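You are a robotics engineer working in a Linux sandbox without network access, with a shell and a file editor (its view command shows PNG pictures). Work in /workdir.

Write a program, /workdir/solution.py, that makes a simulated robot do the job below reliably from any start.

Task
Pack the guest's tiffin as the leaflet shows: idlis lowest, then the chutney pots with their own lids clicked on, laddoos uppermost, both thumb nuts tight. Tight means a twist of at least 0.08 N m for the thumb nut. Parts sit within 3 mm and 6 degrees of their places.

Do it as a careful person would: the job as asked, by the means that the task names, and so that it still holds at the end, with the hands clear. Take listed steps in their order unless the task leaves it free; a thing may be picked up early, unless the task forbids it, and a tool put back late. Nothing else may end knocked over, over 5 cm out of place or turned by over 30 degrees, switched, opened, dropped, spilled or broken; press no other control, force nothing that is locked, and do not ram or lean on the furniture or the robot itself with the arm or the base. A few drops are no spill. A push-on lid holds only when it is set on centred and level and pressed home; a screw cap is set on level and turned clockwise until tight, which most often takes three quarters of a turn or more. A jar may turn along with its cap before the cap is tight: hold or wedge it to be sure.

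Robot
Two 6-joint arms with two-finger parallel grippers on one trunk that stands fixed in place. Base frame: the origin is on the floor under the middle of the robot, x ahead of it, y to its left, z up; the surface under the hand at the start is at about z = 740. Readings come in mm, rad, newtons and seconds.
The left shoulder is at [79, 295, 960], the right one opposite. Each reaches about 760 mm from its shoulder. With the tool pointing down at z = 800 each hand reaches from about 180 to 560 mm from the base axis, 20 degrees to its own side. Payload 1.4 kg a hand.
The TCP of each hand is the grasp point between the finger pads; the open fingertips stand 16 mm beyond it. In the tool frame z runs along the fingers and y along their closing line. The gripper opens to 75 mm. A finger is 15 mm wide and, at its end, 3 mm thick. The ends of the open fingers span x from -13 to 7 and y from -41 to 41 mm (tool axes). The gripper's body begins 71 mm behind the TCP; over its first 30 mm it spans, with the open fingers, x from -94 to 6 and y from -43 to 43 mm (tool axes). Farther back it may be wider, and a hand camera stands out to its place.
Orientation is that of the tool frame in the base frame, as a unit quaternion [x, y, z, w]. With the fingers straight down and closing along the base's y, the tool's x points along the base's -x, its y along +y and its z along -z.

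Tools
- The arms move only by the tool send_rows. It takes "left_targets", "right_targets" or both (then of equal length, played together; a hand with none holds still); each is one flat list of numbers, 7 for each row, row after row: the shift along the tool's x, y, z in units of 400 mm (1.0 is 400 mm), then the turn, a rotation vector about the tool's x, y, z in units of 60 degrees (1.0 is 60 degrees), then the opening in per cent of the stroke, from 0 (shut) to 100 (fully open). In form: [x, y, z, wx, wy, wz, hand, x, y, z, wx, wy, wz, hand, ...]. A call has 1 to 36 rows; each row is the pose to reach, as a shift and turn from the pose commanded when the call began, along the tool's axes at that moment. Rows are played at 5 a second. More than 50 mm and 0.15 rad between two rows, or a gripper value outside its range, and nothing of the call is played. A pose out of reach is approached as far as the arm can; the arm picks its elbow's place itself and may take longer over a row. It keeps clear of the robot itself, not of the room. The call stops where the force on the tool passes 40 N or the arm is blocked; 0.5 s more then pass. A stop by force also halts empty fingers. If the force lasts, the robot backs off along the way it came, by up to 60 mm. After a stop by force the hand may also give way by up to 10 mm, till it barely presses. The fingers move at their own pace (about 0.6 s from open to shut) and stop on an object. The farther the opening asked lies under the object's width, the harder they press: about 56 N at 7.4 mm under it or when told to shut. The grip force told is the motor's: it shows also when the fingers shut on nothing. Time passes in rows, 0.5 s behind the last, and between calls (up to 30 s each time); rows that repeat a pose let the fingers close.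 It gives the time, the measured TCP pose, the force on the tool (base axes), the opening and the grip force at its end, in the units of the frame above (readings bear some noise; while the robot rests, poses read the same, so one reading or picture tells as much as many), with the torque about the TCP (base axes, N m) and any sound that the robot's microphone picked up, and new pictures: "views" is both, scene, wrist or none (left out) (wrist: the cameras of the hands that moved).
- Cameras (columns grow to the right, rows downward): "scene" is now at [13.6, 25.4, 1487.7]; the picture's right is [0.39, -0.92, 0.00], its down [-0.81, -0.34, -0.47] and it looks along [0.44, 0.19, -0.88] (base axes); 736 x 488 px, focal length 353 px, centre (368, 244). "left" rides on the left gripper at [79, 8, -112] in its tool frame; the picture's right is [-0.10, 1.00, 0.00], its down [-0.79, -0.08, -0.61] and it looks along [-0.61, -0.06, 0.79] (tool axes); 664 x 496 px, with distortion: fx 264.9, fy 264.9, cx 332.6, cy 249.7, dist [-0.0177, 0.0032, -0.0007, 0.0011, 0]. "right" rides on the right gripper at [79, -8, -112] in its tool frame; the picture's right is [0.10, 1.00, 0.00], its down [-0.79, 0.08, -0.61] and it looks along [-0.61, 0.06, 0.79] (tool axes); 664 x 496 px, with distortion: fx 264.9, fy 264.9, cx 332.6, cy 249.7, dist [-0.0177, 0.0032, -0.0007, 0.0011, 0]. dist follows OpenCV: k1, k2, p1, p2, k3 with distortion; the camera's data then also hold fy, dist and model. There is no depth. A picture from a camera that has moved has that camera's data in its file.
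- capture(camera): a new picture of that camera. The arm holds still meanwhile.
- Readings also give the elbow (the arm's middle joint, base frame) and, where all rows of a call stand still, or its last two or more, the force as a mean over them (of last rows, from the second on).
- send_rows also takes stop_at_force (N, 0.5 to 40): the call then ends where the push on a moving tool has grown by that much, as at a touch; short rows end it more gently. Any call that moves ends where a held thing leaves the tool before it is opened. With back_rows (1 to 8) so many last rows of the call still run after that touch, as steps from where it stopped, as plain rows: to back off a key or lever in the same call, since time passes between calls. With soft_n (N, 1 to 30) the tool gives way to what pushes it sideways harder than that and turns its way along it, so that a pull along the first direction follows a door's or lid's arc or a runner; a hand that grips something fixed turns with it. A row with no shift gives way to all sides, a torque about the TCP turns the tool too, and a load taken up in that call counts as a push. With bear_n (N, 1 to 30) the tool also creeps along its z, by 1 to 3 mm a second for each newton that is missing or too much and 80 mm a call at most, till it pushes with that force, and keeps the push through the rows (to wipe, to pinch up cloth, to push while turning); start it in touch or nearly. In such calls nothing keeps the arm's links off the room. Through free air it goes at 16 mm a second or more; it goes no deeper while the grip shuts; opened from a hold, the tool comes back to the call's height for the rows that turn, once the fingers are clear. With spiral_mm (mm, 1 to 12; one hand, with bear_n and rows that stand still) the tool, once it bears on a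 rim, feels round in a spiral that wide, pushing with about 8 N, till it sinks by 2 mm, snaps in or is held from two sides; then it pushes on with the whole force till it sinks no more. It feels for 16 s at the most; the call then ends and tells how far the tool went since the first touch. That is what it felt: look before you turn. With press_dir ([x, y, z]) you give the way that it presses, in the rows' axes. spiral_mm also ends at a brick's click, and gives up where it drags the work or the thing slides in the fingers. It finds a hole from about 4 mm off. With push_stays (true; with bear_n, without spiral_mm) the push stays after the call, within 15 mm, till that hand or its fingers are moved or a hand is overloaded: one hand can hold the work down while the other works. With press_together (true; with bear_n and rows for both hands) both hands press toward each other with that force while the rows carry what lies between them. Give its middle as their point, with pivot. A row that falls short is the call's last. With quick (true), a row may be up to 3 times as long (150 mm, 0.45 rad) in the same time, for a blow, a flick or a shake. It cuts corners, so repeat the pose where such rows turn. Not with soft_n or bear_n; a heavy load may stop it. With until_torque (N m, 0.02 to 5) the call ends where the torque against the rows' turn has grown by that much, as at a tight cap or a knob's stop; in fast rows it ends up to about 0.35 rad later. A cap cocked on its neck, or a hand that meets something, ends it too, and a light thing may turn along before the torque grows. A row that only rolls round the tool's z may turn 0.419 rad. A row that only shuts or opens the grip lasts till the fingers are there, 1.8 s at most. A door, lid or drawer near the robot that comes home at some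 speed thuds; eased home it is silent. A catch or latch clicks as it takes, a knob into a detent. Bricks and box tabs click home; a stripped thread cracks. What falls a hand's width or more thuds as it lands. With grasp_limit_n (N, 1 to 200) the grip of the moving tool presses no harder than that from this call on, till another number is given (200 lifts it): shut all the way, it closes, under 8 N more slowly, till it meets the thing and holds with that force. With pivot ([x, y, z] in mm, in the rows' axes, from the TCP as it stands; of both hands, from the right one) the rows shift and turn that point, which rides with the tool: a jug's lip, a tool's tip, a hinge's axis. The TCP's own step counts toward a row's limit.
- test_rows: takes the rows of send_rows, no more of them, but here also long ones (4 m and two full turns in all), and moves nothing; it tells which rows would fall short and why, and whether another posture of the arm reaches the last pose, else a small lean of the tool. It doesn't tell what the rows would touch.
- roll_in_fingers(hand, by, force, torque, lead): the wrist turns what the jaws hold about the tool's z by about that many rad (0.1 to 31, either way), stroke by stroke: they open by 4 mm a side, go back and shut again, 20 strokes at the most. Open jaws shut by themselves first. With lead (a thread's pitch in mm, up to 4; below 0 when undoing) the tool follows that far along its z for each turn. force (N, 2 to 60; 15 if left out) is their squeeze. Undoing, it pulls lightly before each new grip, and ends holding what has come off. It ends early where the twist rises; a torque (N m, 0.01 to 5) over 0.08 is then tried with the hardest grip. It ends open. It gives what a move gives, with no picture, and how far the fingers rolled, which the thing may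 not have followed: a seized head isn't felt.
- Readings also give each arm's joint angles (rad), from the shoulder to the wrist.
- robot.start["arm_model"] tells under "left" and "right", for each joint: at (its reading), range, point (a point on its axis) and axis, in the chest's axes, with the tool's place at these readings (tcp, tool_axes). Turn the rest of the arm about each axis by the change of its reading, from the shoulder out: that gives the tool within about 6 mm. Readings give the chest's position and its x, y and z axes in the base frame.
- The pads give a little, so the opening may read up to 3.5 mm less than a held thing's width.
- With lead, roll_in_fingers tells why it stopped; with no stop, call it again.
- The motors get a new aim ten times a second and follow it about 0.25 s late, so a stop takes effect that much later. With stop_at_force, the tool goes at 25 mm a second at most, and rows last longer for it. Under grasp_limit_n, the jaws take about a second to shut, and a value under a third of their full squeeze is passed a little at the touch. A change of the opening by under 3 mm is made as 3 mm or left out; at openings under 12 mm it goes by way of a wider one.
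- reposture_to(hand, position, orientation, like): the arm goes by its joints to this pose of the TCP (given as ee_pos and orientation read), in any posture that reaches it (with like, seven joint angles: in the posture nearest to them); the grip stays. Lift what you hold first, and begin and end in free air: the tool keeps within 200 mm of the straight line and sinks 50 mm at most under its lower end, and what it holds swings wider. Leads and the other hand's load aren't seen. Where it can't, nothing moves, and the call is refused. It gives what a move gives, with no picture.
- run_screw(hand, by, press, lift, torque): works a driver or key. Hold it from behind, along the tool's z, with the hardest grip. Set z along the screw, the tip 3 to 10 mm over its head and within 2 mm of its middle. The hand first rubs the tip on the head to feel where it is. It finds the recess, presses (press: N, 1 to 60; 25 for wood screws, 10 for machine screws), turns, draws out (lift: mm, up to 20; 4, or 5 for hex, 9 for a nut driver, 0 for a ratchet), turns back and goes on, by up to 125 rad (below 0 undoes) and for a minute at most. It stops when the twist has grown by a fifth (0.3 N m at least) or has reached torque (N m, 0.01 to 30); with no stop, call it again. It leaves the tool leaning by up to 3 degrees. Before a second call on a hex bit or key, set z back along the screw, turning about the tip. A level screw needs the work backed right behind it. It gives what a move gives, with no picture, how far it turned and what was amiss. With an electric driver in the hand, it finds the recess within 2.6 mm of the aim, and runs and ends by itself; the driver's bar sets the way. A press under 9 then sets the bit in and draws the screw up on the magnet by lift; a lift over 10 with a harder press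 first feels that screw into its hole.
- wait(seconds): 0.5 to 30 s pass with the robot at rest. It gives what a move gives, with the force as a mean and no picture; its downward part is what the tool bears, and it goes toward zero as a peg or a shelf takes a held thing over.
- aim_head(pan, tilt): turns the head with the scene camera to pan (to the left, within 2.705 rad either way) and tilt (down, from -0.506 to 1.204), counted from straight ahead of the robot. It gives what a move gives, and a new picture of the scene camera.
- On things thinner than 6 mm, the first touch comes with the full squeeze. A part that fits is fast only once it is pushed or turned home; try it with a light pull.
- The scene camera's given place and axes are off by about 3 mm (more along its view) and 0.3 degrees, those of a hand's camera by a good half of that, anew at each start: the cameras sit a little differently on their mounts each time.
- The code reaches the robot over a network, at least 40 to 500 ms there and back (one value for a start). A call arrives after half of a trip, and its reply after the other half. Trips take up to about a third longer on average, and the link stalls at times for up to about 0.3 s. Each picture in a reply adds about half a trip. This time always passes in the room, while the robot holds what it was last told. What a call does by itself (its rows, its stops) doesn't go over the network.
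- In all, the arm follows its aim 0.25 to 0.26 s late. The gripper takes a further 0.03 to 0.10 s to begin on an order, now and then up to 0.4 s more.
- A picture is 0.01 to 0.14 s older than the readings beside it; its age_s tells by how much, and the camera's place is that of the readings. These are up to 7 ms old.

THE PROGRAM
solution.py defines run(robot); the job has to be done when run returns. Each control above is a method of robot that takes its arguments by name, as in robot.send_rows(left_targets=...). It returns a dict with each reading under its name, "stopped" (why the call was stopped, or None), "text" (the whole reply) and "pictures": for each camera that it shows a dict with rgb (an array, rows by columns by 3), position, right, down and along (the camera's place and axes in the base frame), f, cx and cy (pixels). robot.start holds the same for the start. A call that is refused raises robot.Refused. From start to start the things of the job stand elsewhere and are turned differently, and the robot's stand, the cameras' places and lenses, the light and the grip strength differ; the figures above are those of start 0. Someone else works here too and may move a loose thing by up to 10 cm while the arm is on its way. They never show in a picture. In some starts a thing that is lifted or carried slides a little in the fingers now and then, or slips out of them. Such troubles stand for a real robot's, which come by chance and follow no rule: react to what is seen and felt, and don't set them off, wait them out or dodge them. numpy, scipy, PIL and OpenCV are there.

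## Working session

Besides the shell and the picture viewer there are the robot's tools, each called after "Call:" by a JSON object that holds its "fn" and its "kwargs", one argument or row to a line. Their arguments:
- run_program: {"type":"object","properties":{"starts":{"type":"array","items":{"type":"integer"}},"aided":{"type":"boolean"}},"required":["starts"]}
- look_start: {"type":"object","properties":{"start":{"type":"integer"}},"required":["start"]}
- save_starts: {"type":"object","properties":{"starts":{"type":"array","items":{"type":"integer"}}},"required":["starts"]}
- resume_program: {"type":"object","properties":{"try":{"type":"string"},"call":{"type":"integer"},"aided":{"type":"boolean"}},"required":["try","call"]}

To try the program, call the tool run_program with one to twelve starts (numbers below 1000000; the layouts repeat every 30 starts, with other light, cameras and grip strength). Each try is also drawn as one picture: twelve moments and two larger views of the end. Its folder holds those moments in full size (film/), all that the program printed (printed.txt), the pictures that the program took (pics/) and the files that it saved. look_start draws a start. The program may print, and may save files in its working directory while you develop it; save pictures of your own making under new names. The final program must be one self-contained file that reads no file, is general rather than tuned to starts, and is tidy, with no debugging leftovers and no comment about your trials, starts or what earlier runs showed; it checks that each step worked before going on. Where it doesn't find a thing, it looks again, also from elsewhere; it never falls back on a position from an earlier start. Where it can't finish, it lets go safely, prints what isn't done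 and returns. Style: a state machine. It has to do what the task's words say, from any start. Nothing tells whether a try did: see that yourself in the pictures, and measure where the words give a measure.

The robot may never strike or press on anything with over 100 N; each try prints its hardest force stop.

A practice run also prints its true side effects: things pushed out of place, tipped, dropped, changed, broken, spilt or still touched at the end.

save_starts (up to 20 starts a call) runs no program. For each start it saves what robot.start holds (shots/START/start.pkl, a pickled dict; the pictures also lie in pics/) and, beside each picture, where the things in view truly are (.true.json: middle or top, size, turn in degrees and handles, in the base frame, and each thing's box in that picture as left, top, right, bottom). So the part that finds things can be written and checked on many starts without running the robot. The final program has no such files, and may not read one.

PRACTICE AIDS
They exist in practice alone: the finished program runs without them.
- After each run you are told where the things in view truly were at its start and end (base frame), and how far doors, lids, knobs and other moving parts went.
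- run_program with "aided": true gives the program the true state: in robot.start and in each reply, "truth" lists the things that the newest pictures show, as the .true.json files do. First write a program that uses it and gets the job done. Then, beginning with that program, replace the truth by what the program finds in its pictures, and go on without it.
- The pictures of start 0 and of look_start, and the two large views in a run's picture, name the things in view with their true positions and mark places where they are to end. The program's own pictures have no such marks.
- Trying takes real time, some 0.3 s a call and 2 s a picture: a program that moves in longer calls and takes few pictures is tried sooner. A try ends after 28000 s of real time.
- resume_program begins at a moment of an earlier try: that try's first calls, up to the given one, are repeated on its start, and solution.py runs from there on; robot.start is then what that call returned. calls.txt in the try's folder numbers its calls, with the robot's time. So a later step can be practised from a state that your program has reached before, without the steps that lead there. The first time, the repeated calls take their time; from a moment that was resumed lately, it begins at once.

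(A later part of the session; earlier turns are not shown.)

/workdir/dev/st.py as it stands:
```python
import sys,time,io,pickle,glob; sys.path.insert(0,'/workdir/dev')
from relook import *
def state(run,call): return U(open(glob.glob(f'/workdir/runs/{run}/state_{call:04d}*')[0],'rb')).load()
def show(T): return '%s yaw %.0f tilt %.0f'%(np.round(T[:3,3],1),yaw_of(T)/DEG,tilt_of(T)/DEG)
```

```bash
cd /workdir && cat src/08_arm.py src/09_skills.py
```

```text
# ------------------------------------------------------------------ moving

class Setback(Exception):
    """A step did not go as planned."""


class Arm(Hand):
    """Moves one hand to true poses, and keeps the estimate up to date while it does."""

    MOST_ROWS = 36
    STRAY_PACE = 0.014      # rad a row: the readings cannot follow a faster change of the elbow's error
    USUAL_LAG = spread(0.4, 0.4, 2.0, 2.2)
    STIFFNESS = np.array([80, 80, 80, 10, 10, 10]) * 1e3    # of the joints, N mm per rad

    def __init__(self, robot, world, side):
        super().__init__(world, robot.start, side)
        self.robot, self.reply = robot, robot.start
        self.command = self.chain.tool
        self.opening = STROKE
        self.load = None
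        self.parked = False

    def pose(self):
        return self.tool.pose()

    def take(self, reply):
        self.reply = reply
        self.read(reply)
        if reply["stopped"] or "out of reach" in reply["text"]:
            self.command = self.linkage.reading
        return reply

    def play(self, commands, opening=None, **options):
        """Sends commanded poses as rows, up to the first stop."""
        self.parked = False
        self.opening = self.opening if opening is None else float(np.clip(opening, 0, STROKE))
        path = [self.command]
        for command in commands:
            twist = twist_between(path[-1], command)
            count = int(max(norm(twist[3:]) / 45, norm(twist[:3]) / 0.14)) + 1
            path += [blend(path[-1], command, (k + 1) / count) for k in range(count)]
        for first in range(1, len(path), self.MOST_ROWS):
            rows, origin = [], inverse(self.command)
            for self.command in path[first:first + self.MOST_ROWS]:
                step = origin @ self.command
                rows += [*step[:3, 3] / 400, *rotvec(step[:3, :3]) / (60 * DEG), 100 * self.opening / STROKE]
            reply = self.take(self.robot.send_rows(**{self.side + "_targets": [float(v) for v in rows]}, **options))
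            if reply["stopped"]:
                break
        return self.reply

    def reading_for(self, true):
        return self.linkage.reading_for(true @ inverse(self.tool.local))

    def lag(self):
        """How far the command is ahead of the tool, beyond what the load calls for."""
        return twist_between(self.burdened(self.linkage.reading), self.command)

    def travel(self, legs, stride=28.0, lead=np.zeros(6), **options):
        """Follows legs of true poses, easing in and out of each, with the command ahead by the twist `lead`."""
        commands = []
        for leg in legs:
            steps = np.array([twist_between(a, b) for a, b in itertools.pairwise(leg)])
            way = np.r_[0, np.cumsum(np.max([norm(steps[:, 3:]), 300 * norm(steps[:, :3]),
                                             stride * np.abs(np.diff(self.linkage.straying(leg))) / self.STRAY_PACE], axis=0))]
            if way[-1] < 0.5:
                continue
            count = int(way[-1] / stride + 2.5)
            speeds = np.minimum(np.minimum(np.arange(count), np.arange(count)[::-1]) + 1, 3)
            for station in np.interp(np.cumsum(speeds) / speeds.sum() * way[-1], way, np.arange(len(leg))):
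                index = min(int(station), len(leg) - 2)
                true = nudged(leg[index], steps[index] * (station - index))
                commands.append(nudged(self.burdened(self.reading_for(true)), lead))
        return self.play(commands + commands[-1:], **options) if commands else self.reply

    def slide(self, goal, stride=6.0, **options):
        """Goes straight and slowly to a pose nearby."""
        lead = np.clip(0.5 * self.lag(), -self.USUAL_LAG, self.USUAL_LAG)
        lead[5] = np.clip(goal[2, 3] - self.pose()[2, 3], -self.USUAL_LAG[5], self.USUAL_LAG[5])
        return self.travel([straight(self.pose(), goal, 10.0)], stride, lead, **options)

    def miss(self, goal, marks):
        """How far points on the tool lie from where they would at the goal, sideways counting most."""
        return norm((carry(self.pose(), marks) - carry(goal, marks)) * [1, 1, 0.5]).max()

    def settle(self, goal, marks, tolerance=0.5, tries=5):
        """Works off the lag of the soft joints, unless something holds the hand back."""
        for _ in range(tries):
            if self.miss(goal, marks) < tolerance or self.lag()[3:] @ unit(goal[:3, 3] - self.pose()[:3, 3]) > 9:
                break
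            twist = 0.7 * twist_between(self.pose(), goal)
            twist *= min(1.0, 6.0 / max(norm(twist[3:]), 100 * norm(twist[:3])))
            self.play([nudged(self.command, twist * share) for share in (0.5, 1.0, 1.0)])
        return self.miss(goal, marks)

    def jiggle(self, radius):
        """Circles the load, bearing down a little, so that it drops into what it has caught on."""
        middle = shifted(self.command, -1.5 * UP)
        self.play([shifted(middle, radius * heading(a * DEG)) for a in range(0, 361, 30)] + [middle, middle])

    def shape(self):
        return Shape(self, max(self.width, self.opening), self.load)

    def go(self, goal):
        """Goes to a pose by a way that is clear of everything."""
        legs = plan_route(self, Clutter(self.world), self.pose(), goal, self.shape())
        if legs is None:
            raise Setback("no clear way for the %s hand" % self.side)
        if self.travel(legs)["stopped"]:
            raise Setback("the %s hand was stopped: %s" % (self.side, self.reply["stopped"]))

    def set_fingers(self, opening, force=200, rows=2):
        return self.play([self.command] * rows, opening, grasp_limit_n=force)

    def bearing(self, start, force, point):
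        """The command that makes the soft joints bear down on a point of the tool where `start` holds them."""
        q = self.chain.solve(start)
        if np.isnan(q).any():
            return start
        _, points, axes = self.chain.frames(q)
        moments = np.sum(np.cross(carry(start, point) - points, -force * UP) * axes, axis=1)
        return self.chain.forward(q + moments / self.STIFFNESS)

    def burdened(self, command, share=1.0):
        """The same for holding up the load."""
        if self.load is None:
            return command
        return self.bearing(command, -share * GRIPS[self.load.kind].weight, self.load.local[:3, 3])

    def look(self, least=SURE):
        """Takes a picture and learns from it; gives the things that it shows."""
        picture = self.picture(self.play([self.command], views="wrist"))
        found = self.world.follow(picture, self.camera)
        if self.calibrated:
            found.update(self.world.discover(picture, self.camera, self.world.unaccounted(), least))
        for tin in [thing for thing in found if thing.kind is TIN and isinstance(thing.parent, Thing)]:
            found.update(self.world.rummage(picture, self.camera, tin))
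        return found

    def inspect(self, thing):
        """Looks down on a thing from close above, if need be from three sides; tells whether it was seen."""
        tried = []
        while len(tried) < 3:
            view = plan_view_of(self, Clutter(self.world), carry(thing.pose(), thing.kind.height * UP), tried)
            if view is not None:
                self.go(view)
            if thing in self.look():
                return True
            tried.append(self.pose())
        return False

    def rise(self):
        """Goes straight up until the hand and its load are clear of all around them."""
        clutter, shape = Clutter(self.world), self.shape()
        ways = np.array([shifted(self.pose(), height * UP) for height in range(20, 220, 20)])
        ways = ways[np.cumprod(np.isfinite(strain(self, ways[None]))) > 0]
        if len(ways):
            self.slide(next((T for T in ways[1:] if clutter.gap_at(T, shape) > 15), ways[-1]), 10)

    def lower_and_open(self):
        """Lets the load go on whatever is under it."""
        self.slide(shifted(self.pose(), (TABLE_Z - self.load.pose()[2, 3]) * UP), stop_at_force=8)
        self.load = None
        self.set_fingers(self.width + 10, rows=3)
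        self.rise()

    def park(self):
        """Goes high up, out of the other arm's way and the head's view."""
        if not self.parked:
            self.go(pose(tool_axes(0, 80 * DEG), self.chain.base * [1, 1, 0] + [330, 0, 1270]))
            self.parked = True


# ------------------------------------------------------------------ handling

FINGERTIPS = np.array([[0, 20, 10.0], [0, -20, 10.0]])
# Height of the underside of a part's holes above its foot.
HOLES_AT = {TIN: EAR_TOP - 3, LID: LID_TOP - 3, HANDLE: 0.0}
TIGHT = 0.15    # N m
# Where a hole is sought, in turn, if it is not where it seems: along the line of sight, across it, and turned (degrees).
PROBES = ((0, 0, 0), (1.6, 0, 0), (-1.6, 0, 0), (0.8, 1.4, 1), (-0.8, -1.4, -1), (-0.8, 1.4, -1), (0.8, -1.4, 1),
          (3.2, 0, 0), (-3.2, 0, 0))


def marks_of(kind):
    """Two points of a part that tell how well it lies."""
    x = ROD_X if kind.skin is None else 0.0
    return np.array([[x, 0, HOLES_AT.get(kind, 0.0)], [-x, 0, HOLES_AT.get(kind, 0.0)]])


class Worker(Arm):
    """What one hand can do with the parts.  Goals are functions, as every picture moves them a little."""

    def sight(self, thing):
        """Makes sure that a thing is still where the hand is heading."""
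        before = thing.pose()
        if thing not in self.look() and thing.loose and thing.exposed > 0.45:
            thing.doubted = True
            raise Setback("the %s is not to be seen" % thing.kind.name)
        moved = twist_between(before, thing.pose())
        if norm(moved[3:]) > 10 or (thing.kind.skin is None and norm(moved[:3]) > 10 * DEG):
            raise Setback("the %s has moved" % thing.kind.name)

    def grips(self, kind):
        width = GRIPS[kind].width
        return max(0.5 * width, width - 9, 1.8) < self.width < width + 6

    def load_marks(self):
        return carry(self.load.local, marks_of(self.load.kind))

    def pick(self, thing, grasp):
        kind, grip, packed = thing.kind, GRIPS[thing.kind], not thing.loose

        def goal(back):
            tool = thing.pose() @ grasp
            return shifted(tool, back * (UP if packed else -tool[:3, 2]))

        self.set_fingers(grip.width + (SNUG if packed else grip.gap), rows=1)
        self.go(hover_over(thing.pose() @ grasp, not packed))
        self.sight(thing)
        near = kind.height - grip.height + grip.depth + 4
        self.slide(goal(near), 10)
        self.sight(thing)
        self.settle(goal(near), FINGERTIPS, 2.0)
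        self.slide(goal(0))
        if self.settle(goal(0), FINGERTIPS, 1.0 if packed else 1.5) > 3:
            raise Setback("the fingers do not get down to the %s" % kind.name)
        self.set_fingers(0, grip.force, 3)
        if not self.grips(kind):
            raise Setback("the fingers missed the %s" % kind.name)
        in_hand = inverse(self.pose()) @ thing.pose()
        thing.pinch = carry(in_hand, pinch_of(kind, grasp)) * [1, 0, 1]
        self.load = thing
        thing.reset(self.tool, shifted(in_hand, thing.pinch - carry(in_hand, pinch_of(kind, grasp))), np.zeros(6))
        thing.loosen(spread(2.5, 4.0, 1.0, 1.2) if kind.skin is None else spread(0.8, 0, 0.8, 1.0), thing.pinch)
        self.play([self.burdened(self.command, share) for share in (0.5, 1.0)])
        self.slide(shifted(self.pose(), 14 * UP))
        self.watch()
        if packed:
            self.rise()

    def watch(self, sliding=1.0):
        """Measures how the load sits in the fingers; gives all that was seen."""
        thing = self.load
        if not self.grips(thing.kind):
            raise Setback("the %s has slipped out" % thing.kind.name)
        thing.jolt(0.2 * sliding)
        for frame in self.world.of_kind(FRAME):
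            frame.jolt(0.04)
        return self.look()

    def bring_over(self, base, target):
        """Carries the load over the pose target() on a base; gives the tool's pose for each height above that."""
        thing, clutter = self.load, Clutter(self.world)
        placed = plan_place(self, clutter, thing.kind, target(), thing.local)[1]
        if placed is None:
            raise Setback("the %s cannot be put in as it is held" % thing.kind.name)
        variant, planned = inverse(target()) @ placed, target()

        def goal(height):
            return shifted(target() @ variant @ inverse(thing.local), height * UP)

        self.go(goal(rise_over(clutter, planned)))
        seen, tiffin = self.watch(2.0), self.world.tiffin()
        if base and not set(tiffin) & set(seen) and not set(tiffin) & set(self.watch()):
            tiffin[0].doubted = True
            raise Setback("the tiffin is not to be seen")
        if norm(target()[:3, 3] - planned[:3, 3]) > 10:
            return self.bring_over(base, target)
        return goal

    def probing(self, goal, ahead, across, turn):
        """A goal that is a little off, as seen from the camera."""
        def aim(height):
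            tool = goal(height)
            foot = carry(tool, self.load.local[:3, 3])
            sight = unit((foot - carry(tool, self.camera.local[:3, 3])) * [1, 1, 0])
            R = rot_z(turn * DEG)
            return pose(R, foot - R @ foot + ahead * sight + across * np.cross(UP, sight)) @ tool
        return aim

    def line_up(self, goal, height, tolerance):
        """Brings the load exactly over its place."""
        if self.slide(goal(height + 1), 10)["stopped"] or self.miss(goal(height), FINGERTIPS) > 10:
            raise Setback("something is in the way of the %s" % self.load.kind.name)
        for _ in range(3):
            self.watch(0.4)
            if self.miss(goal(height), self.load_marks()) < 1.3 * tolerance:
                return
            self.settle(goal(height), self.load_marks(), tolerance, 3)

    def height_over(self, target):
        """How far the highest mark of the load still is above its place."""
        marks = marks_of(self.load.kind)
        return (carry(self.load.pose(), marks) - carry(target(), marks))[:, 2].max()

    def let_go(self, base, wider):
        """Opens the fingers and rises clear."""
        self.play([self.burdened(self.command, share) for share in (-0.5, -1.0)])
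        thing, self.load = self.load, None
        grip = GRIPS[thing.kind]
        self.set_fingers(max(self.width, grip.width) + wider, rows=3)
        thing.put_on(base)
        self.slide(shifted(self.pose(), (thing.kind.height - grip.height + grip.depth + 12) * UP))

    def set_down(self, base, target):
        """Puts the load on the table or into a tin."""
        over, grip = self.bring_over(base, target), GRIPS[self.load.kind]
        inward = unit((base.pose() - target())[:3, 3] * [1, 1, 0]) if base else np.zeros(3)

        def goal(height):
            return shifted(over(height), np.clip(height / 10, grip.short, 2.5) * inward)

        for height in (92, 44, 6) if base else (12,):
            if height + 8 < self.height_over(target):
                self.line_up(goal, height, 1.2 if height > 10 and base else 0.8 if base else 2.5)
        self.slide(goal(0))
        self.settle(goal(-0.3), self.load_marks(), 0.8 if base else 2.0, 3)
        if base and self.height_over(target) > grip.early + 4:
            raise Setback("something is in the way of the %s" % self.load.kind.name)
        self.let_go(base, SNUG if base else 12)

    def thread(self, frame, target):
        """Lowers the load with its holes over the rods."""
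        thing = self.load
        over = self.bring_over(frame, target)
        entry = carry(frame.pose(), ROD_TOP * UP)[2] - carry(target(), marks_of(thing.kind))[:, 2].mean()
        within = entry - 12
        for attempt, probe in enumerate(PROBES[:1] + PROBES):
            goal = self.probing(over, *probe)
            if attempt % 3 == 1 and thing.doubted:
                self.measure_aside(goal(entry + 25))
            self.line_up(goal, entry + 4, 0.5)
            self.slide(goal(within), 2.5)
            self.watch()
            if self.height_over(target) < entry - 5:
                break
        else:
            raise Setback("the %s does not go onto the rods" % thing.kind.name)
        for height in np.linspace(within, 4, 2 + int(within / 60))[1:] if within > 10 else []:
            self.slide(goal(height), 8)
            self.watch()
        self.slide(goal(-1), 3)
        self.watch()
        for radius in (3, 5, 7):
            if self.height_over(target) > 2.5 and not thing.doubted:
                self.jiggle(radius)
                self.watch()
        self.let_go(frame, 10)

    def measure_aside(self, over):
        """Holds the load over the bare table for a moment, where steel shows well."""
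        self.slide(over, 10)
        aside = plan_backdrop(self, self.world, over)
        if aside is not None:
            self.go(aside)
            self.watch(3.0)
            self.go(over)

    def snap_on(self, pot, target):
        """Sets a lid on its pot and presses it home."""
        goal = self.bring_over(pot, target)
        for height in (30, 10):
            self.line_up(goal, height, 0.6)
        self.slide(goal(-1), 2)
        self.settle(goal(0), self.load_marks(), 0.8, 2)
        self.set_fingers(0, 28)
        start, foot = self.command, self.load_marks()[0]
        for low, high in itertools.pairwise((0, 13, 18, 23, 28, 33)):
            reply = self.play([self.bearing(start, force, foot) for force in [*np.linspace(low, high, 7)[1:], high]])
            if "snap" in reply["text"] or reply["stopped"]:
                break
        if not reply["stopped"]:
            self.play([self.bearing(start, force, foot) for force in np.linspace(high, 0, 7)])
        if "snap" not in reply["text"]:
            self.slide(goal(35))
            raise Setback("the %s does not click on" % self.load.kind.name)
        cap = self.load
        self.let_go(pot, 5)
        self.world.join(pot, cap)

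    def start_nut(self, frame, target):
        """Sets a nut on the end of its rod, where it sinks to the first turn of the thread."""
        over, self.load.turns = self.bring_over(frame, target), 0.0
        for attempt, probe in enumerate(PROBES):
            goal = self.probing(over, *probe)
            self.line_up(goal, NUT_SINKS + 4, 0.5)
            self.slide(goal(-2), 2)
            for radius in (0, 3):
                if radius:
                    self.jiggle(radius)
                self.watch(0.4)
                if self.height_over(target) < 0.4 * NUT_SINKS + 0.1 * attempt:
                    self.settle(goal(-0.5), self.load_marks(), 0.8, 2)
                    return self.let_go(frame, NUT_PLAY)
        raise Setback("the nut does not go onto its rod")

    def screw(self, nut, stroke):
        """Turns a nut, stroke by stroke, until it is tight; false if it spins without taking on its thread."""
        def poses():
            return [shifted(tool, nut.pose()[:3, 3]) for tool in stroke]

        self.set_fingers(GRIPS[NUT].width + NUT_PLAY, rows=1)
        self.go(shifted(poses()[0], 45 * UP))
        self.find_tiffin(nut)
        self.slide(shifted(poses()[0], 14 * UP), 10)
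        self.settle(shifted(poses()[0], 14 * UP), FINGERTIPS, 1.5, 3)
        self.slide(poses()[0])
        stops = 0
        while nut.turns < NUT_TURNS + 3.5:
            self.look()
            self.settle(poses()[0], FINGERTIPS, 1.2, 2)
            turned, stopped = self.twist(nut, poses())
            stops = stops + 1 if stopped else 0
            if stopped and stops > 1 and nut.turns > NUT_TURNS - 1.5:
                break
            if stops > 4 or (turned < 5 * DEG and not stopped):
                raise Setback("the nut is stuck above its seat")
            self.travel([[self.pose(), *poses()[min(round(turned / (10 * DEG)), len(stroke) - 1)::-1]]], 40)
        self.slide(shifted(self.pose(), 35 * UP))
        return stops > 1

    def twist(self, nut, poses):
        """Makes one stroke; gives its angle, and whether it ended because the twist rose to TIGHT."""
        self.set_fingers(0, 24 if nut.turns < NUT_TURNS + 1 else 45)
        if not self.grips(NUT):
            raise Setback("the fingers missed the nut")
        start = yaw_of(self.pose())
        stopped = self.travel([poses], 40, until_torque=TIGHT)["stopped"]
        turned = wrap(start - yaw_of(self.pose()) - 2.8) + 2.8
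        self.set_fingers(GRIPS[NUT].width + NUT_PLAY)
        nut.turns += turned / (2 * np.pi)
        nut.local = shifted(nut.local, -np.clip(nut.local[2, 3] - NUT_SEAT, 0, LEAD * abs(turned) / (2 * np.pi)) * UP)
        nut.belief.loosen(nut, spread(0, 0, 0, 0.1))
        nut.parent.jolt(0.3)
        return turned, "torque" in (stopped or "")

    def find_tiffin(self, nut):
        """Makes sure that the tiffin still stands where the hand is heading."""
        before, tiffin = nut.pose(), self.world.tiffin()
        if not {nut, *tiffin} & set(self.look()):
            tiffin[0].doubted = True
            raise Setback("the tiffin is not to be seen")
        if norm(nut.pose()[:3, 3] - before[:3, 3]) > 10:
            raise Setback("the tiffin has moved")

    def drag(self, thing, tool, shift):
        """Draws a flat thing over the table with the shut fingertips."""
        def goal(height):
            return shifted(thing.pose() @ tool, height * UP)

        self.set_fingers(0, 10)
        self.go(goal(35))
        self.sight(thing)
        self.slide(goal(5))
        self.settle(goal(5), [SHUT_TIP], 1.5)
        self.slide(goal(0), 2)
        lag, start = twist_between(self.reading_for(goal(0)), self.command), goal(0)
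        shares = np.r_[0, 0, 0, np.linspace(0, 1, 20), 1, 1]
        forces = np.r_[3, 6, np.full(22, 8), 0]
        self.play([self.bearing(nudged(self.reading_for(shifted(start, share * shift)), lag), force, SHUT_TIP)
                   for share, force in zip(shares, forces)])
        thing.local = shifted(thing.local, shift)
        thing.jolt(2.0)
        self.slide(shifted(self.pose(), 40 * UP))
        self.look()
```

```bash
cd /workdir && cat src/10_job.py; cat dev/hooks.py dev/x6.py
```

```text
# ------------------------------------------------------------------ the job

PATIENCE = 8        # setbacks that one step may take, and as many detours
DETOUR_COST = 6.0   # of setting a thing down on the way to take it better


@dataclass(eq=False)
class Step:
    """One picture of the leaflet: a part goes to `place`, in the axes of the part that `base` brought."""
    kind: Kind
    base: "Step" = None
    place: np.ndarray = None
    thing: Thing = None
    done: bool = False
    setbacks: int = 0
    detours: int = 0
    retakes: int = 0

    @property
    def inside(self):
        return self.base is not None and self.base.kind is TIN

    def target(self):
        return self.place if self.base is None else self.base.thing.pose() @ self.place

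    def astray(self):
        """Whether the part lies off its place, by a measure that grows milder each time it is taken up again."""
        off = self.thing.local[:3, 3] - self.place[:3, 3]
        allowed = (2.4 if self.inside else 2.8) + 0.4 * self.retakes
        return max(norm(off[:2]), abs(off[2])) > allowed or (self.kind.skin is None and tilt_of(self.thing.local) > 3 * DEG)


def leaflet():
    steps = [frame := Step(FRAME)]

    def add(kind, base, z, radius=0.0, degrees=0):
        steps.append(Step(kind, base, pose(np.eye(3), radius * heading(degrees * DEG) + z * UP)))
        return steps[-1]

    tin = add(TIN, frame, TIN_SEAT)
    for degrees in (210, 330, 90):
        add(IDLI, tin, TIN_FLOOR, IDLI_RING, degrees)
    tin = add(TIN, frame, TIN_SEAT + TIN_PITCH)
    pots = [add(kind, tin, TIN_FLOOR, POT_RING, degrees) for kind, degrees in zip(POTS, (90, 270))]
    for kind, pot in zip(CAPS, pots):
        add(kind, pot, CAP_SEAT)
    tin = add(TIN, frame, TIN_SEAT + 2 * TIN_PITCH)
    for degrees in (45, 135, 225, 315):
        add(LADDOO, tin, TIN_FLOOR, LADDOO_RING, degrees)
    add(LID, frame, TIN_SEAT + 3 * TIN_PITCH)
    add(HANDLE, frame, NUT_SEAT - STRIP_TOP)
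    for degrees in (0, 180):
        add(NUT, frame, ROD_TOP - NUT_SINKS, ROD_X, degrees)
    return steps


@dataclass
class Move:
    """Bringing one thing to a step's place, or else to a spot on the table."""
    arm: Worker
    thing: Thing
    grasp: np.ndarray
    spot: np.ndarray = None


HEAD_VIEWS = ((0.55, 0.95), (-0.15, 1.0))
# x, y, yaw and pitch (degrees) from which each hand looks over its side of the table.
OVERVIEWS = {"left": ((400, 330, 0, 12), (380, 420, 25, 16), (330, 300, 75, 8), (330, 250, -80, 8), (400, 60, -35, 24)),
             "right": ((400, -200, 10, 12), (340, -260, -70, 8), (330, -200, 95, 8), (400, -20, 35, 24), (300, -80, 20, 0))}


class Job:
    """The state machine.  Each state is a method that does its work and returns the next state.

    survey -> choose -> fetch -> put_in -> check -> choose ... -> tighten -> finish
    choose may also lead to search, to drag, or by fetch to set_aside; a setback leads to recover.
    """

    def __init__(self, robot):
        self.robot, self.world = robot, World()
        self.arms = [Worker(robot, self.world, side) for side in SIDES]
        self.head = Head(self.world)
        self.steps = leaflet()
        first, second = self.steps[-2:]
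        self.loose_nuts = [first, second, first]    # the first is tried once more when both bear
        self.arm = self.move = None

    @property
    def step(self):
        return next((step for step in self.steps if not step.done), next(iter(self.loose_nuts), None))

    def run(self):
        state = self.survey
        while state is not None:
            state = self.attempt(state)

    def attempt(self, state):
        try:
            return state()
        except Exception as setback:
            print("Setback:", setback)
            step = self.step or self.steps[-1]
            step.setbacks += 1
            return self.recover if step.setbacks < PATIENCE + 3 else self.finish

    def use(self, arm):
        """Gets the other hand out of the way."""
        for self.arm in self.arms:
            if self.arm is not arm:
                self.arm.park()
        self.arm = arm
        return arm

    def look_from_head(self, least=SURE):
        self.use(None)
        for pan, tilt in HEAD_VIEWS:
            picture = self.head.picture(self.robot.aim_head(pan=pan, tilt=tilt))
            self.world.follow(picture, self.head.camera)
            self.world.discover(picture, self.head.camera, self.world.unaccounted(), least)
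            yield picture

    def look_from_hand(self, arm, least=SURE):
        for x, y, yaw, pitch in OVERVIEWS[arm.side]:
            view = pose(tool_axes(yaw * DEG, pitch * DEG), [x, y, 960])
            if Clutter(self.world).gap_at(view, arm.shape()) > 10:
                self.use(arm).go(view)
                yield arm.look(least)

    def supply(self):
        """The things that could serve the present step."""
        if self.step.thing in self.world.things:
            return [self.step.thing]
        used = [step.thing for step in self.steps if step.done]
        spare = [thing for thing in self.world.of_kind(self.step.kind) if thing not in used]
        return [thing for thing in spare if not thing.loose] or [thing for thing in spare if not thing.doubted]

    def ready(self):
        """Whether it is known where the frame and a part for the present step are."""
        return self.supply() and self.steps[0].thing not in self.world.unaccounted()

    def plan(self, things, place, spot=None):
        """Picks the best hand, thing and grasp for filling a place, if there is any; gives each hand's plan."""
        plans = sorted((Transfer(arm, self.world, things, place) for arm in self.arms),
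                       key=lambda plan: plan.cost + 0.5 * plan.hand.parked)
        self.move = plans[0].thing and Move(plans[0].hand, plans[0].thing, plans[0].grasp, spot)
        return plans

    def put_aside(self, things, *reaches):
        """Plans to bring one of these things to a free spot in reach of a group of hands; the first groups are better."""
        self.step.detours += 1
        thing = things[0]
        for hands in reaches:
            for spot in plan_aside(self.world, hands, thing, self.steps[0].place):
                if self.plan(things, spot, spot)[0].cost < 15:
                    return self.fetch
        cost, tool, spot, arm = min(((*plan_drag(arm, self.world, thing), arm) for arm in self.arms), key=lambda plan: plan[0])
        if tool is None:
            thing.failed_grasps.clear()
            if thing.loose and thing.kind is not FRAME:
                self.world.lose(thing)
            raise Setback("neither hand can take the %s" % thing.kind.name)
        self.move = Move(arm, thing, tool, spot)
        return self.drag

    # -------------------------------------------------------------- states

    def survey(self):
        """Finds the parts and the room, and calibrates both hands against them."""
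        for arm in self.arms:
            arm.find_fingers(Picture(self.robot.start["pictures"][arm.side]))
        for picture in self.look_from_head():
            self.world.room.take_in(picture, self.head.camera.pose())
        self.world.room.work_out(self.world.things)
        for arm in self.arms[::-1]:
            list(self.look_from_hand(arm))
        self.world.room.work_out(self.world.things)
        return self.search if self.world.unaccounted() else self.choose

    def search(self):
        """Looks again, and from elsewhere, for what is missing."""
        for least in (SURE, TRUSTED):
            for _ in itertools.chain(self.look_from_head(least), *(self.look_from_hand(arm, least) for arm in self.arms)):
                if not self.world.unaccounted():
                    return self.choose
            if self.ready():
                return self.choose
            for thing in self.world.of_kind(self.step.kind):
                if thing.doubted and thing.loose:
                    self.world.lose(thing)
        self.step.setbacks += 2
        raise Setback("the %s is nowhere to be seen" % self.step.kind.name)

    def choose(self):
        """Plans the next move."""
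        step, self.move = self.step, None
        if step is None or max(step.setbacks, step.detours) >= PATIENCE:
            return self.finish
        if step.done:
            return self.tighten
        if not self.ready():
            return self.search
        if step.kind is FRAME:
            step.thing = self.supply()[0]
            step.place, in_the_way = plan_stand(self.world, self.arms, step.thing)
            if in_the_way:
                return self.put_aside(in_the_way[:1], self.arms, self.arms[:1], self.arms[1:])
            if np.allclose(step.place[:3, 3], step.thing.pose()[:3, 3]):
                step.thing.align_with(step.place)
                step.done = True
                return self.choose
        plans = self.plan(self.supply(), step.target())
        if self.move and (plans[0].cost < DETOUR_COST or step.detours > 1 or not self.move.thing.loose):
            return self.fetch
        handiest = min(plans, key=Transfer.ideal_cost)
        if self.move and plans[0].cost < handiest.ideal_cost() + DETOUR_COST:
            return self.fetch
        return self.put_aside(self.supply(), [handiest.hand], self.arms)

    def drag(self):
        move = self.move
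        self.use(move.arm).drag(move.thing, move.grasp, move.spot[:3, 3] - move.thing.pose()[:3, 3])
        return self.choose

    def fetch(self):
        move = self.move
        move.thing.failed_grasps.append((move.arm, move.thing.pose() @ move.grasp))
        self.use(move.arm).pick(move.thing, move.grasp)
        move.thing.failed_grasps.clear()
        return self.put_in if move.spot is None else self.set_aside

    def set_aside(self):
        self.arm.set_down(None, lambda: self.move.spot)
        self.arm.look()
        return self.choose

    def put_in(self):
        step, arm = self.step, self.arm
        base = step.base and step.base.thing
        if step.kind in HOLES_AT:
            arm.thread(base, step.target)
        elif step.kind in CAPS:
            arm.snap_on(base, step.target)
            step.done, step.base.done = True, False     # the pot is looked at anew, as pressing may have shifted it
        elif step.kind is NUT:
            arm.start_nut(base, step.target)
        else:
            arm.set_down(base, step.target)
        step.thing = self.move.thing
        return self.check

    def check(self):
        """Looks whether the part rests at its place, and those beside it still at theirs; any other is taken up again."""
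        step, arm = self.step, self.arm
        seen = step.thing in arm.look()
        arm.rise()
        mates = [other for other in self.steps if other.done and other.inside and other.base is step.base]
        for mate in mates:
            mate.thing.put_on(mate.base.thing)
        seen |= arm.inspect(step.thing)
        if not seen and step.thing.exposed > 0.5 and step.kind not in (FRAME, HANDLE):
            self.world.lose(step.thing)
            raise Setback("the %s is not where it was put" % step.kind.name)
        if step.kind.skin is None:
            step.thing.align_with(step.place)
        step.done = True
        for other in mates + [step] * (seen and step.base is not None):
            if other.astray():
                print("Setback: the %s does not sit right" % other.kind.name)
                other.done, other.retakes, other.setbacks = False, other.retakes + 1, other.setbacks + 1
        if step.done and step.base is not None and not step.inside:
            step.thing.seat(step.place)
        return self.choose

    def tighten(self):
        step = self.step
        seat = step.target()[:3, 3] + (NUT_SEAT - step.place[2, 3]) * UP
        stroke, arm = max(((plan_stroke(arm, Clutter(self.world, [step.thing]), seat), arm) for arm in self.arms),
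                          key=lambda plan: len(plan[0]))
        if len(stroke) < 3:
            raise Setback("neither hand has room to turn the nut")
        if not self.use(arm).screw(step.thing, stroke):
            step.done = False
            raise Setback("the nut does not take on its thread")
        self.loose_nuts.remove(step)
        return self.choose

    def recover(self):
        """Gets the hand free, and finds out how things stand."""
        arm = self.arm
        if arm is None:
            return self.choose
        if arm.load is not None and arm.grips(arm.load.kind):
            arm.rise()
            arm.watch(3.0)
            spots = plan_aside(self.world, [arm], arm.load, self.steps[0].place)
            self.move = Move(arm, arm.load, None, spots[self.step.setbacks % len(spots)])
            return self.set_aside
        if arm.load is not None:
            self.world.lose(arm.load)
            arm.load = None
        arm.set_fingers(arm.width + 5 if arm.opening < arm.width - 1 else arm.opening)
        arm.rise()
        arm.look()
        if self.move and self.move.thing.loose and self.move.thing in self.world.things:
            arm.inspect(self.move.thing)
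        for tin in [step.thing for step in self.steps if step.kind is TIN and step.done][-1:]:
            if self.world.missing:
                arm.inspect(tin)
        return self.search if self.world.unaccounted() else self.choose

    def finish(self):
        """Lets go of everything, clears the hands away and tells what is not done."""
        for arm in self.arms:
            try:
                if arm.load is not None and arm.grips(arm.load.kind):
                    arm.lower_and_open()
                arm.park()
            except Exception as setback:
                print("Setback:", setback)
        for step in self.steps:
            if not step.done:
                print("Not done: putting in the", step.kind.name)
        for _ in set(self.loose_nuts):
            print("Not done: tightening a thumb nut")


def run(robot):
    Job(robot).run()
# ---- dev hooks: overlays on each look, truth comparisons, saved states
DEV=dict(robot=None,job=None,tag=''); T0=time.time()
LAYOUTS={0: [457, 213], 1: [508, 150], 2: [467, 232], 3: [435, 156], 4: [458, 129], 5: [468, 86], 6: [480, 104], 7: [468, 173], 8: [478, 124], 9: [564, 114], 10: [527, 169], 11: [475, 99], 12: [475, 140], 13: [398, 170], 14: [460, 140], 15: [444, 85], 16: [415, 172], 17: [524, 80], 18: [377, 207], 19: [460, 124], 20: [474, 154], 21: [491, 67], 22: [487, 2], 23: [552, 132], 24: [375, 240], 25: [425, 240], 26: [503, 164], 27: [505, 156], 28: [534, -5], 29: [488, 124]}
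def layout(robot):
    f=[t for t in robot.start.get('truth',[]) if t['name']=='tiffin frame']
    return min(LAYOUTS,key=lambda s:norm(np.array(LAYOUTS[s])-f[0]['centre'][:2])) if f else None
def skip(job,*kinds):
    job.steps[:]=[s for s in job.steps if s.kind not in kinds]
_follow=World.follow
LOOKS={}
def follow(self,picture,camera,*a,**k):
    import io
    room,self.room=self.room,None; b=io.BytesIO(); _P(b).dump((self,camera,picture.white,DEV.get('width'))); self.room=room; open('raw/%04d.look'%DEV['robot'].n,'wb').write(b.getvalue())
    f=_follow(self,picture,camera,*a,**k); DEV['last']=(picture,camera,f); return f
World.follow=follow
def cmp(th):
    c=carry(th.pose(),[0,0,th.kind.height/2]); T=[t for t in DEV['robot'].truth if th.kind in (NAMES.get(t['name']),CLOSED.get(NAMES.get(t['name'])))]
    if not T: return ''
    t=min(T,key=lambda t:norm(c-t['centre']))
    return '' if norm(c-t['centre'])>30 else ' | truth %s yaw %d tilt %d z %s'%(np.array(t['centre']),t['yaw'],t['tilt'],t['foot_top_z'])
_look=Arm.look
def look(self,*a,**k):
    before=self.load.local if self.load else None; DEV['width']=self.width
    f=_look(self,*a,**k); p,cam,_=DEV['last']; n=self.robot.n
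    overlay(p,cam,self.world.things,'o_%04d_%s.jpg'%(n,DEV['tag']),f)
    job=DEV['job']; th=self.load or (job.move.thing if job.move else None); o=''
    if th:
        o=' %s %s %s'%(th.kind.name,'%.2f/%.2f'%(f[th].support,f[th].seen) if th in f else 'UNSEEN',show(th.pose()))+cmp(th)
        if self.load: t=twist_between(before,th.local); o+=' inhand '+str(np.r_[t[:3]/DEG,t[3:]].round(1))
    d=[t.kind.name for t in self.world.things if t.doubted and t.loose]
    print('  #%d look %d%s'%(n,len(f),o),*(['doubted',d] if d else []))
    return f
Arm.look=look
_settle=Arm.settle
def settle(self,goal,marks,*a,**k):
    m=self.miss(goal,marks); n=self.robot.n; r=_settle(self,goal,marks,*a,**k); print('    settle %.1f -> %.1f (%d)'%(m,r,self.robot.n-n)); return r
Arm.settle=settle
_sf=Arm.set_fingers
def set_fingers(self,opening,*a,**k):
    r=_sf(self,opening,*a,**k); print('    #%d fingers %.1f -> %.1f  F %.1f'%(self.robot.n,opening,self.width,r[self.side+'_grip_force'])); return r
Arm.set_fingers=set_fingers
_astray=Step.astray
def astray(self):
    print('   RESULT' if self is DEV.get('step') else '   mate',self.kind.name,show(self.thing.local),'off',twist_between(self.place,self.thing.local)[3:].round(1)); return _astray(self)
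Step.astray=astray
_twist=Worker.twist
def twist(self,nut,poses):
    t,s=_twist(self,nut,poses); print('    stroke %.0f %s turns %.2f z %.1f'%(t/DEG,s,nut.turns,nut.local[2,3]-NUT_SEAT)); return t,s
Worker.twist=twist
_probing=Worker.probing
def probing(self,goal,*p):
    if any(p): print('    probe',p)
    return _probing(self,goal,*p)
Worker.probing=probing
_attempt=Job.attempt
def attempt(self,state):
    def traced():
        try: return state()
        except Setback: raise
        except Exception: print('Error',traceback.format_exc()); raise
    DEV['step']=self.step.base if self.step and self.step.kind in CAPS else self.step
    return _attempt(self,traced)
Job.attempt=attempt
def dev_run(robot,job,state,stop=lambda job,name:False):
    DEV.update(robot=robot,job=job)
    try:
        while state is not None:
            name=state.__name__; st=job.step; k=job.steps.index(st) if st else 99; DEV['tag']='%d%s'%(k,name); t0=time.process_time()
            if name in ('choose',): save_state(robot,job,DEV['tag'])
            if stop(job,name): break
            print('#%d == %s step %d %s'%(robot.n,name,k,st and st.kind.name))
            state=job.attempt(state)
            if name=='choose' and job.move and state in (job.fetch,job.drag): m=job.move; print('   plan',m.arm.side,m.thing.kind.name,show(m.thing.pose()),'pitch %.0f'%(pitch_of(m.grasp)/DEG),'to',show(m.spot if m.spot is not None else job.step.target()),'%.1fs'%(time.process_time()-t0))
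    except Exception:
        print(traceback.format_exc())
    finally:
        robot.save(); print('END clock',robot.log[-1][2].get('clock'),'cpu %.0f'%time.process_time(),'real %.0f'%(time.time()-T0))
def resume(robot,path):
    robot=Logged(robot); job=load_state(robot,path)
    return robot,job
def run(robot):
    robot=Logged(robot); job=Job(robot); dev_run(robot,job,job.survey)
def run(robot):
    robot=Logged(robot); job=Job(robot); count=[0]
    def stop(job,name):
        count[0]+=name=='recover'
        return count[0]>9 or robot.log[-1][2].get('clock',0)>3000
    dev_run(robot,job,job.survey,stop)
```

```bash
cd /workdir && cat dev/idl.py; echo ------; cat /tmp/t9.py; echo -----; cat dev/relook.py; echo ----; cat dev/chk1.py; echo; echo ----; cat dev/food2.py; ls runs | tail -14
```

```text
from st import *
import copy
C=[c for f in 'ab' for c in pickle.load(open(f'/tmp/i{f}.pkl','rb'))]
KN={k.name:k for k in KINDS}
class O:
    hides=Thing.hides
    def __init__(s,k,T): s.kind,s.T=KN[k],T
    def pose(s): return s.T
def visible(c):
    os=[O(*o) for o in c['others']]
    return lambda P: ~np.any([np.zeros(len(P),bool)]+[o.hides(c['lens'][:3,3],carry(c['lens'],P)) for o in os],axis=0)
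def trial(c,looks,off,p=None,fitter=None,sigma=2.0):
    true=c['Z']; Rc=c['lens'][:3,:3].T; A=in_axes(inverse(c['lens']))
    root=A*spread(0.3,0.5,sigma,0.5); slack=root@root.T; r2=A*spread(0.3,0.5,1,1)
    guess=shifted(true,Rc@off); s=(fitter or fit)(p or c['p'],looks,guess,2*slack+r2@r2.T,visible(c))
    if not s: return [np.nan]*2+[0,0]
    H=s.root; mis=s.pull-H@twist_between(s.placed,guess); t=slack@H.T@np.linalg.solve(H@slack@H.T+np.eye(len(H)),mis)
    e=Rc.T@(nudged(guess,t)[:3,3]-true[:3,3]); u=unit((carry(c['lens'],true[:3,3])-c['lens'][:3,3])*[1,1,0])
    return [e@u,e@np.cross(UP,u),s.support,s.seen]
OFF=np.c_[np.random.default_rng(0).normal(0,1.5,(len(C),2)),np.zeros(len(C))]
def report(name,A,least=TRUSTED):
    A=np.array(A,float); seen=np.array([c['seen'] for c in C]); sl=np.array([c['slant'] for c in C]); o=[]
    for tag,m in (('<15',(seen>.75)&(sl<15)),('<28',(seen>.75)&(sl>=15)&(sl<28)),('>28',(seen>.75)&(sl>=28)),('part',seen<=.75)):
        B=A[m]; ok=B[:,2]>least; e=norm(B[ok,:2]); o.append('%s n%d ok%.2f b%+.1f rms%.2f >2:%d >3:%d'%(tag,len(B),ok.mean(),np.median(B[ok,0]),np.sqrt((e**2).mean()),(e>2).sum(),(e>3).sum()))
    print('%-8s'%name,' | '.join(o),flush=True)
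------
import sys; sys.path.insert(0,'/workdir/dev')
from idl import *
_c=sol.contrast
def contrast(colour,inside,outside):
    if not colour.startswith('iv'): return _c(colour,inside,outside)
    a,b=inside.mean(-1)+3,outside.mean(-1)+3
    d=(outside[...,2]-outside[...,0])/b-(inside[...,2]-inside[...,0])/a
    return d*(40+(a+b)/2)+float(colour[2:])*norm(inside-outside)
sol.contrast=contrast
report('old',[trial(c,IDLI,o) for c,o in zip(C,OFF)])
for k in ('iv0.05','iv0.1'):
    sol.HUES[k]=HUES['white']; L=replace(IDLI,colour=k); report(k,[trial(c,L,o) for c,o in zip(C,OFF)])
-----
import sys,time,io,pickle; sys.path.insert(0,'/workdir/dev')
from load import *; import load as LD; sol=LD.load(); from sol import *
NAMES={'tiffin frame':FRAME,'tiffin tin':TIN,'tiffin lid':LID,'tiffin handle':HANDLE,'small idli':IDLI,'laddoo':LADDOO,'thumb nut':NUT,'green chutney pot':POTS[0],'red chutney pot':POTS[1]}
class U(pickle.Unpickler):
    def persistent_load(self,k): return None if k[0]=='robot' else getattr(sol,k[1]) if k[0]=='class' else {q.name:q for q in [*KINDS,*CLOSED.values()]}[k[1]]
class Run:
    def __init__(self,run):
        self.run=run; self.L=log(run); self.first=0
        try: self.first=int(open(f'/workdir/runs/{run}/first.txt').read())
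        except OSError: pass
    def get(self,n):
        w,cam,white,width=U(open(f'/workdir/runs/{self.run}/raw/{n:04d}.look','rb')).load(); r=self.L[n-self.first][2]; (side,d),=r['pictures'].items()
        p=Picture(d,white)
        if side!='scene': p.hide_hand(inverse(cam.local),r[side+'_width'])
        return w,cam,p,r
def overlay(p,cam,things,found={},scale=2):
    im=cv2.resize(np.clip(p.rgb*130/np.percentile(p.rgb,70),0,255).astype(np.uint8),None,fx=scale,fy=scale,interpolation=cv2.INTER_CUBIC)
    for t in things:
        Z=t.seen_from(cam)[0]
        if Z[2,3]<40: continue
        P,uv,n=contour(p,t.kind,Z); uv=uv[p.shows(uv)]
        for a in uv: cv2.circle(im,tuple(((a+.5)*scale*16).astype(int)-8),10,(255,255,0) if t in found else (255,0,0),-1,cv2.LINE_AA,4)
    return im
----
from st import *
def relook(run,n):
    w,cam,p,r=Run(run).get(n)
    for t in w.things+w.missing:
        if not hasattr(t,'turns'): t.turns=0.0
    t0=time.time(); f=w.follow(p,cam)
    if not adrift(cam): f.update(w.discover(p,cam,w.unaccounted()))
    fr=w.of_kind(FRAME)
    print(run,n,'found',len(f),[(t.kind.name,round(s.support,2),round(s.ends,2)) for t,s in f.items() if t.kind.skin is None],'doubted',[t.kind.name for t in w.things if t.doubted],'missing',[t.kind.name for t in w.missing],'frame',show(fr[0].pose()) if fr else None,'%.1fs'%(time.time()-t0))
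    return w,cam,p,f
if __name__=='__main__':
    run=sys.argv[1]
    for n in sys.argv[2:]: relook(run,int(n))

----
# estimate against truth (frame axes) for things in tins, at each check
from st import *
import re
IN={'small idli':'i','laddoo':'d','green chutney pot':'g','red chutney pot':'r'}
def truth_in(T,yaw0):
    fr=[t for t in T if t['name']=='tiffin frame']
    if not fr: return None
    fr=fr[0]; c=np.array(fr['centre'][:2],float); a=yaw0+wrap(fr['yaw']*DEG-yaw0,np.pi); R=rot_z(a)[:2,:2].T
    tins=[t for t in T if t['name']=='tiffin tin' and np.hypot(*(t['centre'][:2]-c))<4 and t['foot_top_z'][0]<828]
    if not tins: return None
    top=max(tins,key=lambda t:t['centre'][2]); c=np.array(top['centre'][:2],float); z0=top['foot_top_z'][0]
    return [(IN[t['name']],R@(t['centre'][:2]-c),t['foot_top_z'][0]-z0,t['tilt']) for t in T if t['name'] in IN and np.hypot(*(t['centre'][:2]-c))<50 and 0<t['foot_top_z'][0]-z0<12]
if __name__=='__main__':
  kinds=sys.argv[1]
  for run in sys.argv[2:]:
    L=log(run); print('---',run); last=None
    for f in sorted(glob.glob(f'/workdir/runs/{run}/state_*')):
        n=int(os.path.basename(f).split('_')[1]) if (os:=__import__('os')) else 0
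        job=U(open(f,'rb')).load(); fr=job.steps[0].thing
        if fr is None: continue
        k=max(i for i in range(n+1) if L[i][2].get('pictures'))
        S=truth_in(L[k][2].get('truth',[]),yaw_of(fr.pose()))
        if not S: continue
        o=[]
        for name,d,z,tilt in S:
            if name not in kinds: continue
            steps=[s for s in job.steps if s.inside and s.kind in ({'i':[IDLI],'d':[LADDOO]}.get(name,POTS))]
            s=min(steps,key=lambda s:norm(s.place[:2,3]-d)); p=s.place[:2,3]; u=p/norm(p); v=np.array([-u[1],u[0]])
            est=s.thing.local[:2,3] if s.thing is not None and not s.thing.loose else None
            o.append((job.steps.index(s),'%d: T(%+.1f %+.1f z%d t%d)'%(job.steps.index(s),(d-p)@u,(d-p)@v,z,tilt)+('' if est is None else ' E(%+.1f %+.1f)'%((est-p)@u,(est-p)@v))))
        line=' | '.join(t for _,t in sorted(o))
        if line and line!=last: print(n,line)
        last=line
028_start27
028_start28
029_start62
029_start64
029_start65
029_start69
029_start73
029_start76
029_start77
029_start78
029_start84
029_start85
029_start87
029_start88
```

```bash
cd /workdir && for r in runs/029_*; do echo "== $r"; grep -E "Setback|Not done|END|Error" $r/out.txt | cut -c1-140; done
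```

```text
== runs/029_start62
Setback: the tin has moved
Setback: the idli does not sit right
Setback: the idli does not sit right
END clock 2415.2 cpu 243 real 5812
== runs/029_start64
Setback: the fingers do not get down to the red pot lid
Setback: the thumb nut does not sit right
END clock 2875.1 cpu 240 real 6640
== runs/029_start65
Setback: the idli does not sit right
Setback: the idli does not sit right
Setback: the idli does not sit right
Setback: the handle does not sit right
Setback: the thumb nut does not sit right
END clock 2703.8 cpu 270 real 6574
== runs/029_start69
END clock 2282.0 cpu 211 real 5520
== runs/029_start73
Setback: the idli does not sit right
END clock 2827.9 cpu 242 real 6415
== runs/029_start76
Setback: the laddoo is not to be seen
Setback: the right hand was stopped: stopped in row 17 (right hand): the held thing left the tool; the commanded pose is now the measured on
END clock 2286.4 cpu 249 real 5596
== runs/029_start77
Setback: the idli does not sit right
Setback: the fingers do not get down to the idli
Setback: the fingers do not get down to the idli
Setback: the fingers do not get down to the idli
Setback: the fingers do not get down to the idli
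Setback: the idli does not sit right
Setback: the idli does not sit right
Setback: the idli does not sit right
Setback: the idli does not sit right
Setback: the idli does not sit right
Setback: the idli does not sit right
Setback: the lid is not to be seen
Setback: the handle does not sit right
END clock 2801.0 cpu 321 real 6965
== runs/029_start78
Setback: the idli does not sit right
Setback: the fingers do not get down to the idli
Setback: the fingers do not get down to the idli
Setback: the fingers do not get down to the idli
Setback: the green pot lid has moved
END clock 2487.2 cpu 257 real 5985
== runs/029_start84
Setback: the idli does not sit right
Setback: the fingers do not get down to the idli
Setback: the idli does not sit right
Setback: the fingers do not get down to the idli
Setback: the fingers do not get down to the idli
Setback: the fingers do not get down to the idli
Setback: the idli does not sit right
Setback: the idli does not sit right
Setback: the idli does not sit right
Setback: the idli does not sit right
Setback: the green pot does not sit right
Setback: the red pot does not sit right
Setback: the left hand was stopped: stopped in row 4 (left hand): the held thing left the tool; the commanded pose is now the measured one
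Setback: the laddoo does not sit right
END clock 3139.0 cpu 337 real 7768
== runs/029_start85
Setback: the idli does not sit right
Setback: the idli does not sit right
Setback: the fingers do not get down to the idli
Setback: something is in the way of the idli
Setback: the idli does not sit right
Setback: the fingers do not get down to the idli
Setback: the thumb nut does not sit right
Setback: the thumb nut is not where it was put
Setback: the thumb nut is nowhere to be seen
Setback: the thumb nut is nowhere to be seen
END clock 3048.9 cpu 291 real 6737
== runs/029_start87
Setback: the idli does not sit right
Setback: the idli does not sit right
Setback: the idli has slipped out
Setback: the idli is nowhere to be seen
Setback: the idli is nowhere to be seen
Setback: the idli is nowhere to be seen
Not done: putting in the idli
Not done: putting in the tin
Not done: putting in the green pot
Not done: putting in the red pot
Not done: putting in the green pot lid
Not done: putting in the red pot lid
Not done: putting in the tin
Not done: putting in the laddoo
Not done: putting in the laddoo
Not done: putting in the laddoo
Not done: putting in the laddoo
Not done: putting in the lid
Not done: putting in the handle
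Not done: putting in the thumb nut
Not done: putting in the thumb nut
Not done: tightening a thumb nut
Not done: tightening a thumb nut
END clock 1188.6 cpu 176 real 2408
== runs/029_start88
Setback: the red pot does not sit right
Setback: the green pot does not sit right
Setback: the laddoo does not sit right
END clock 2789.3 cpu 215 real 6880
```

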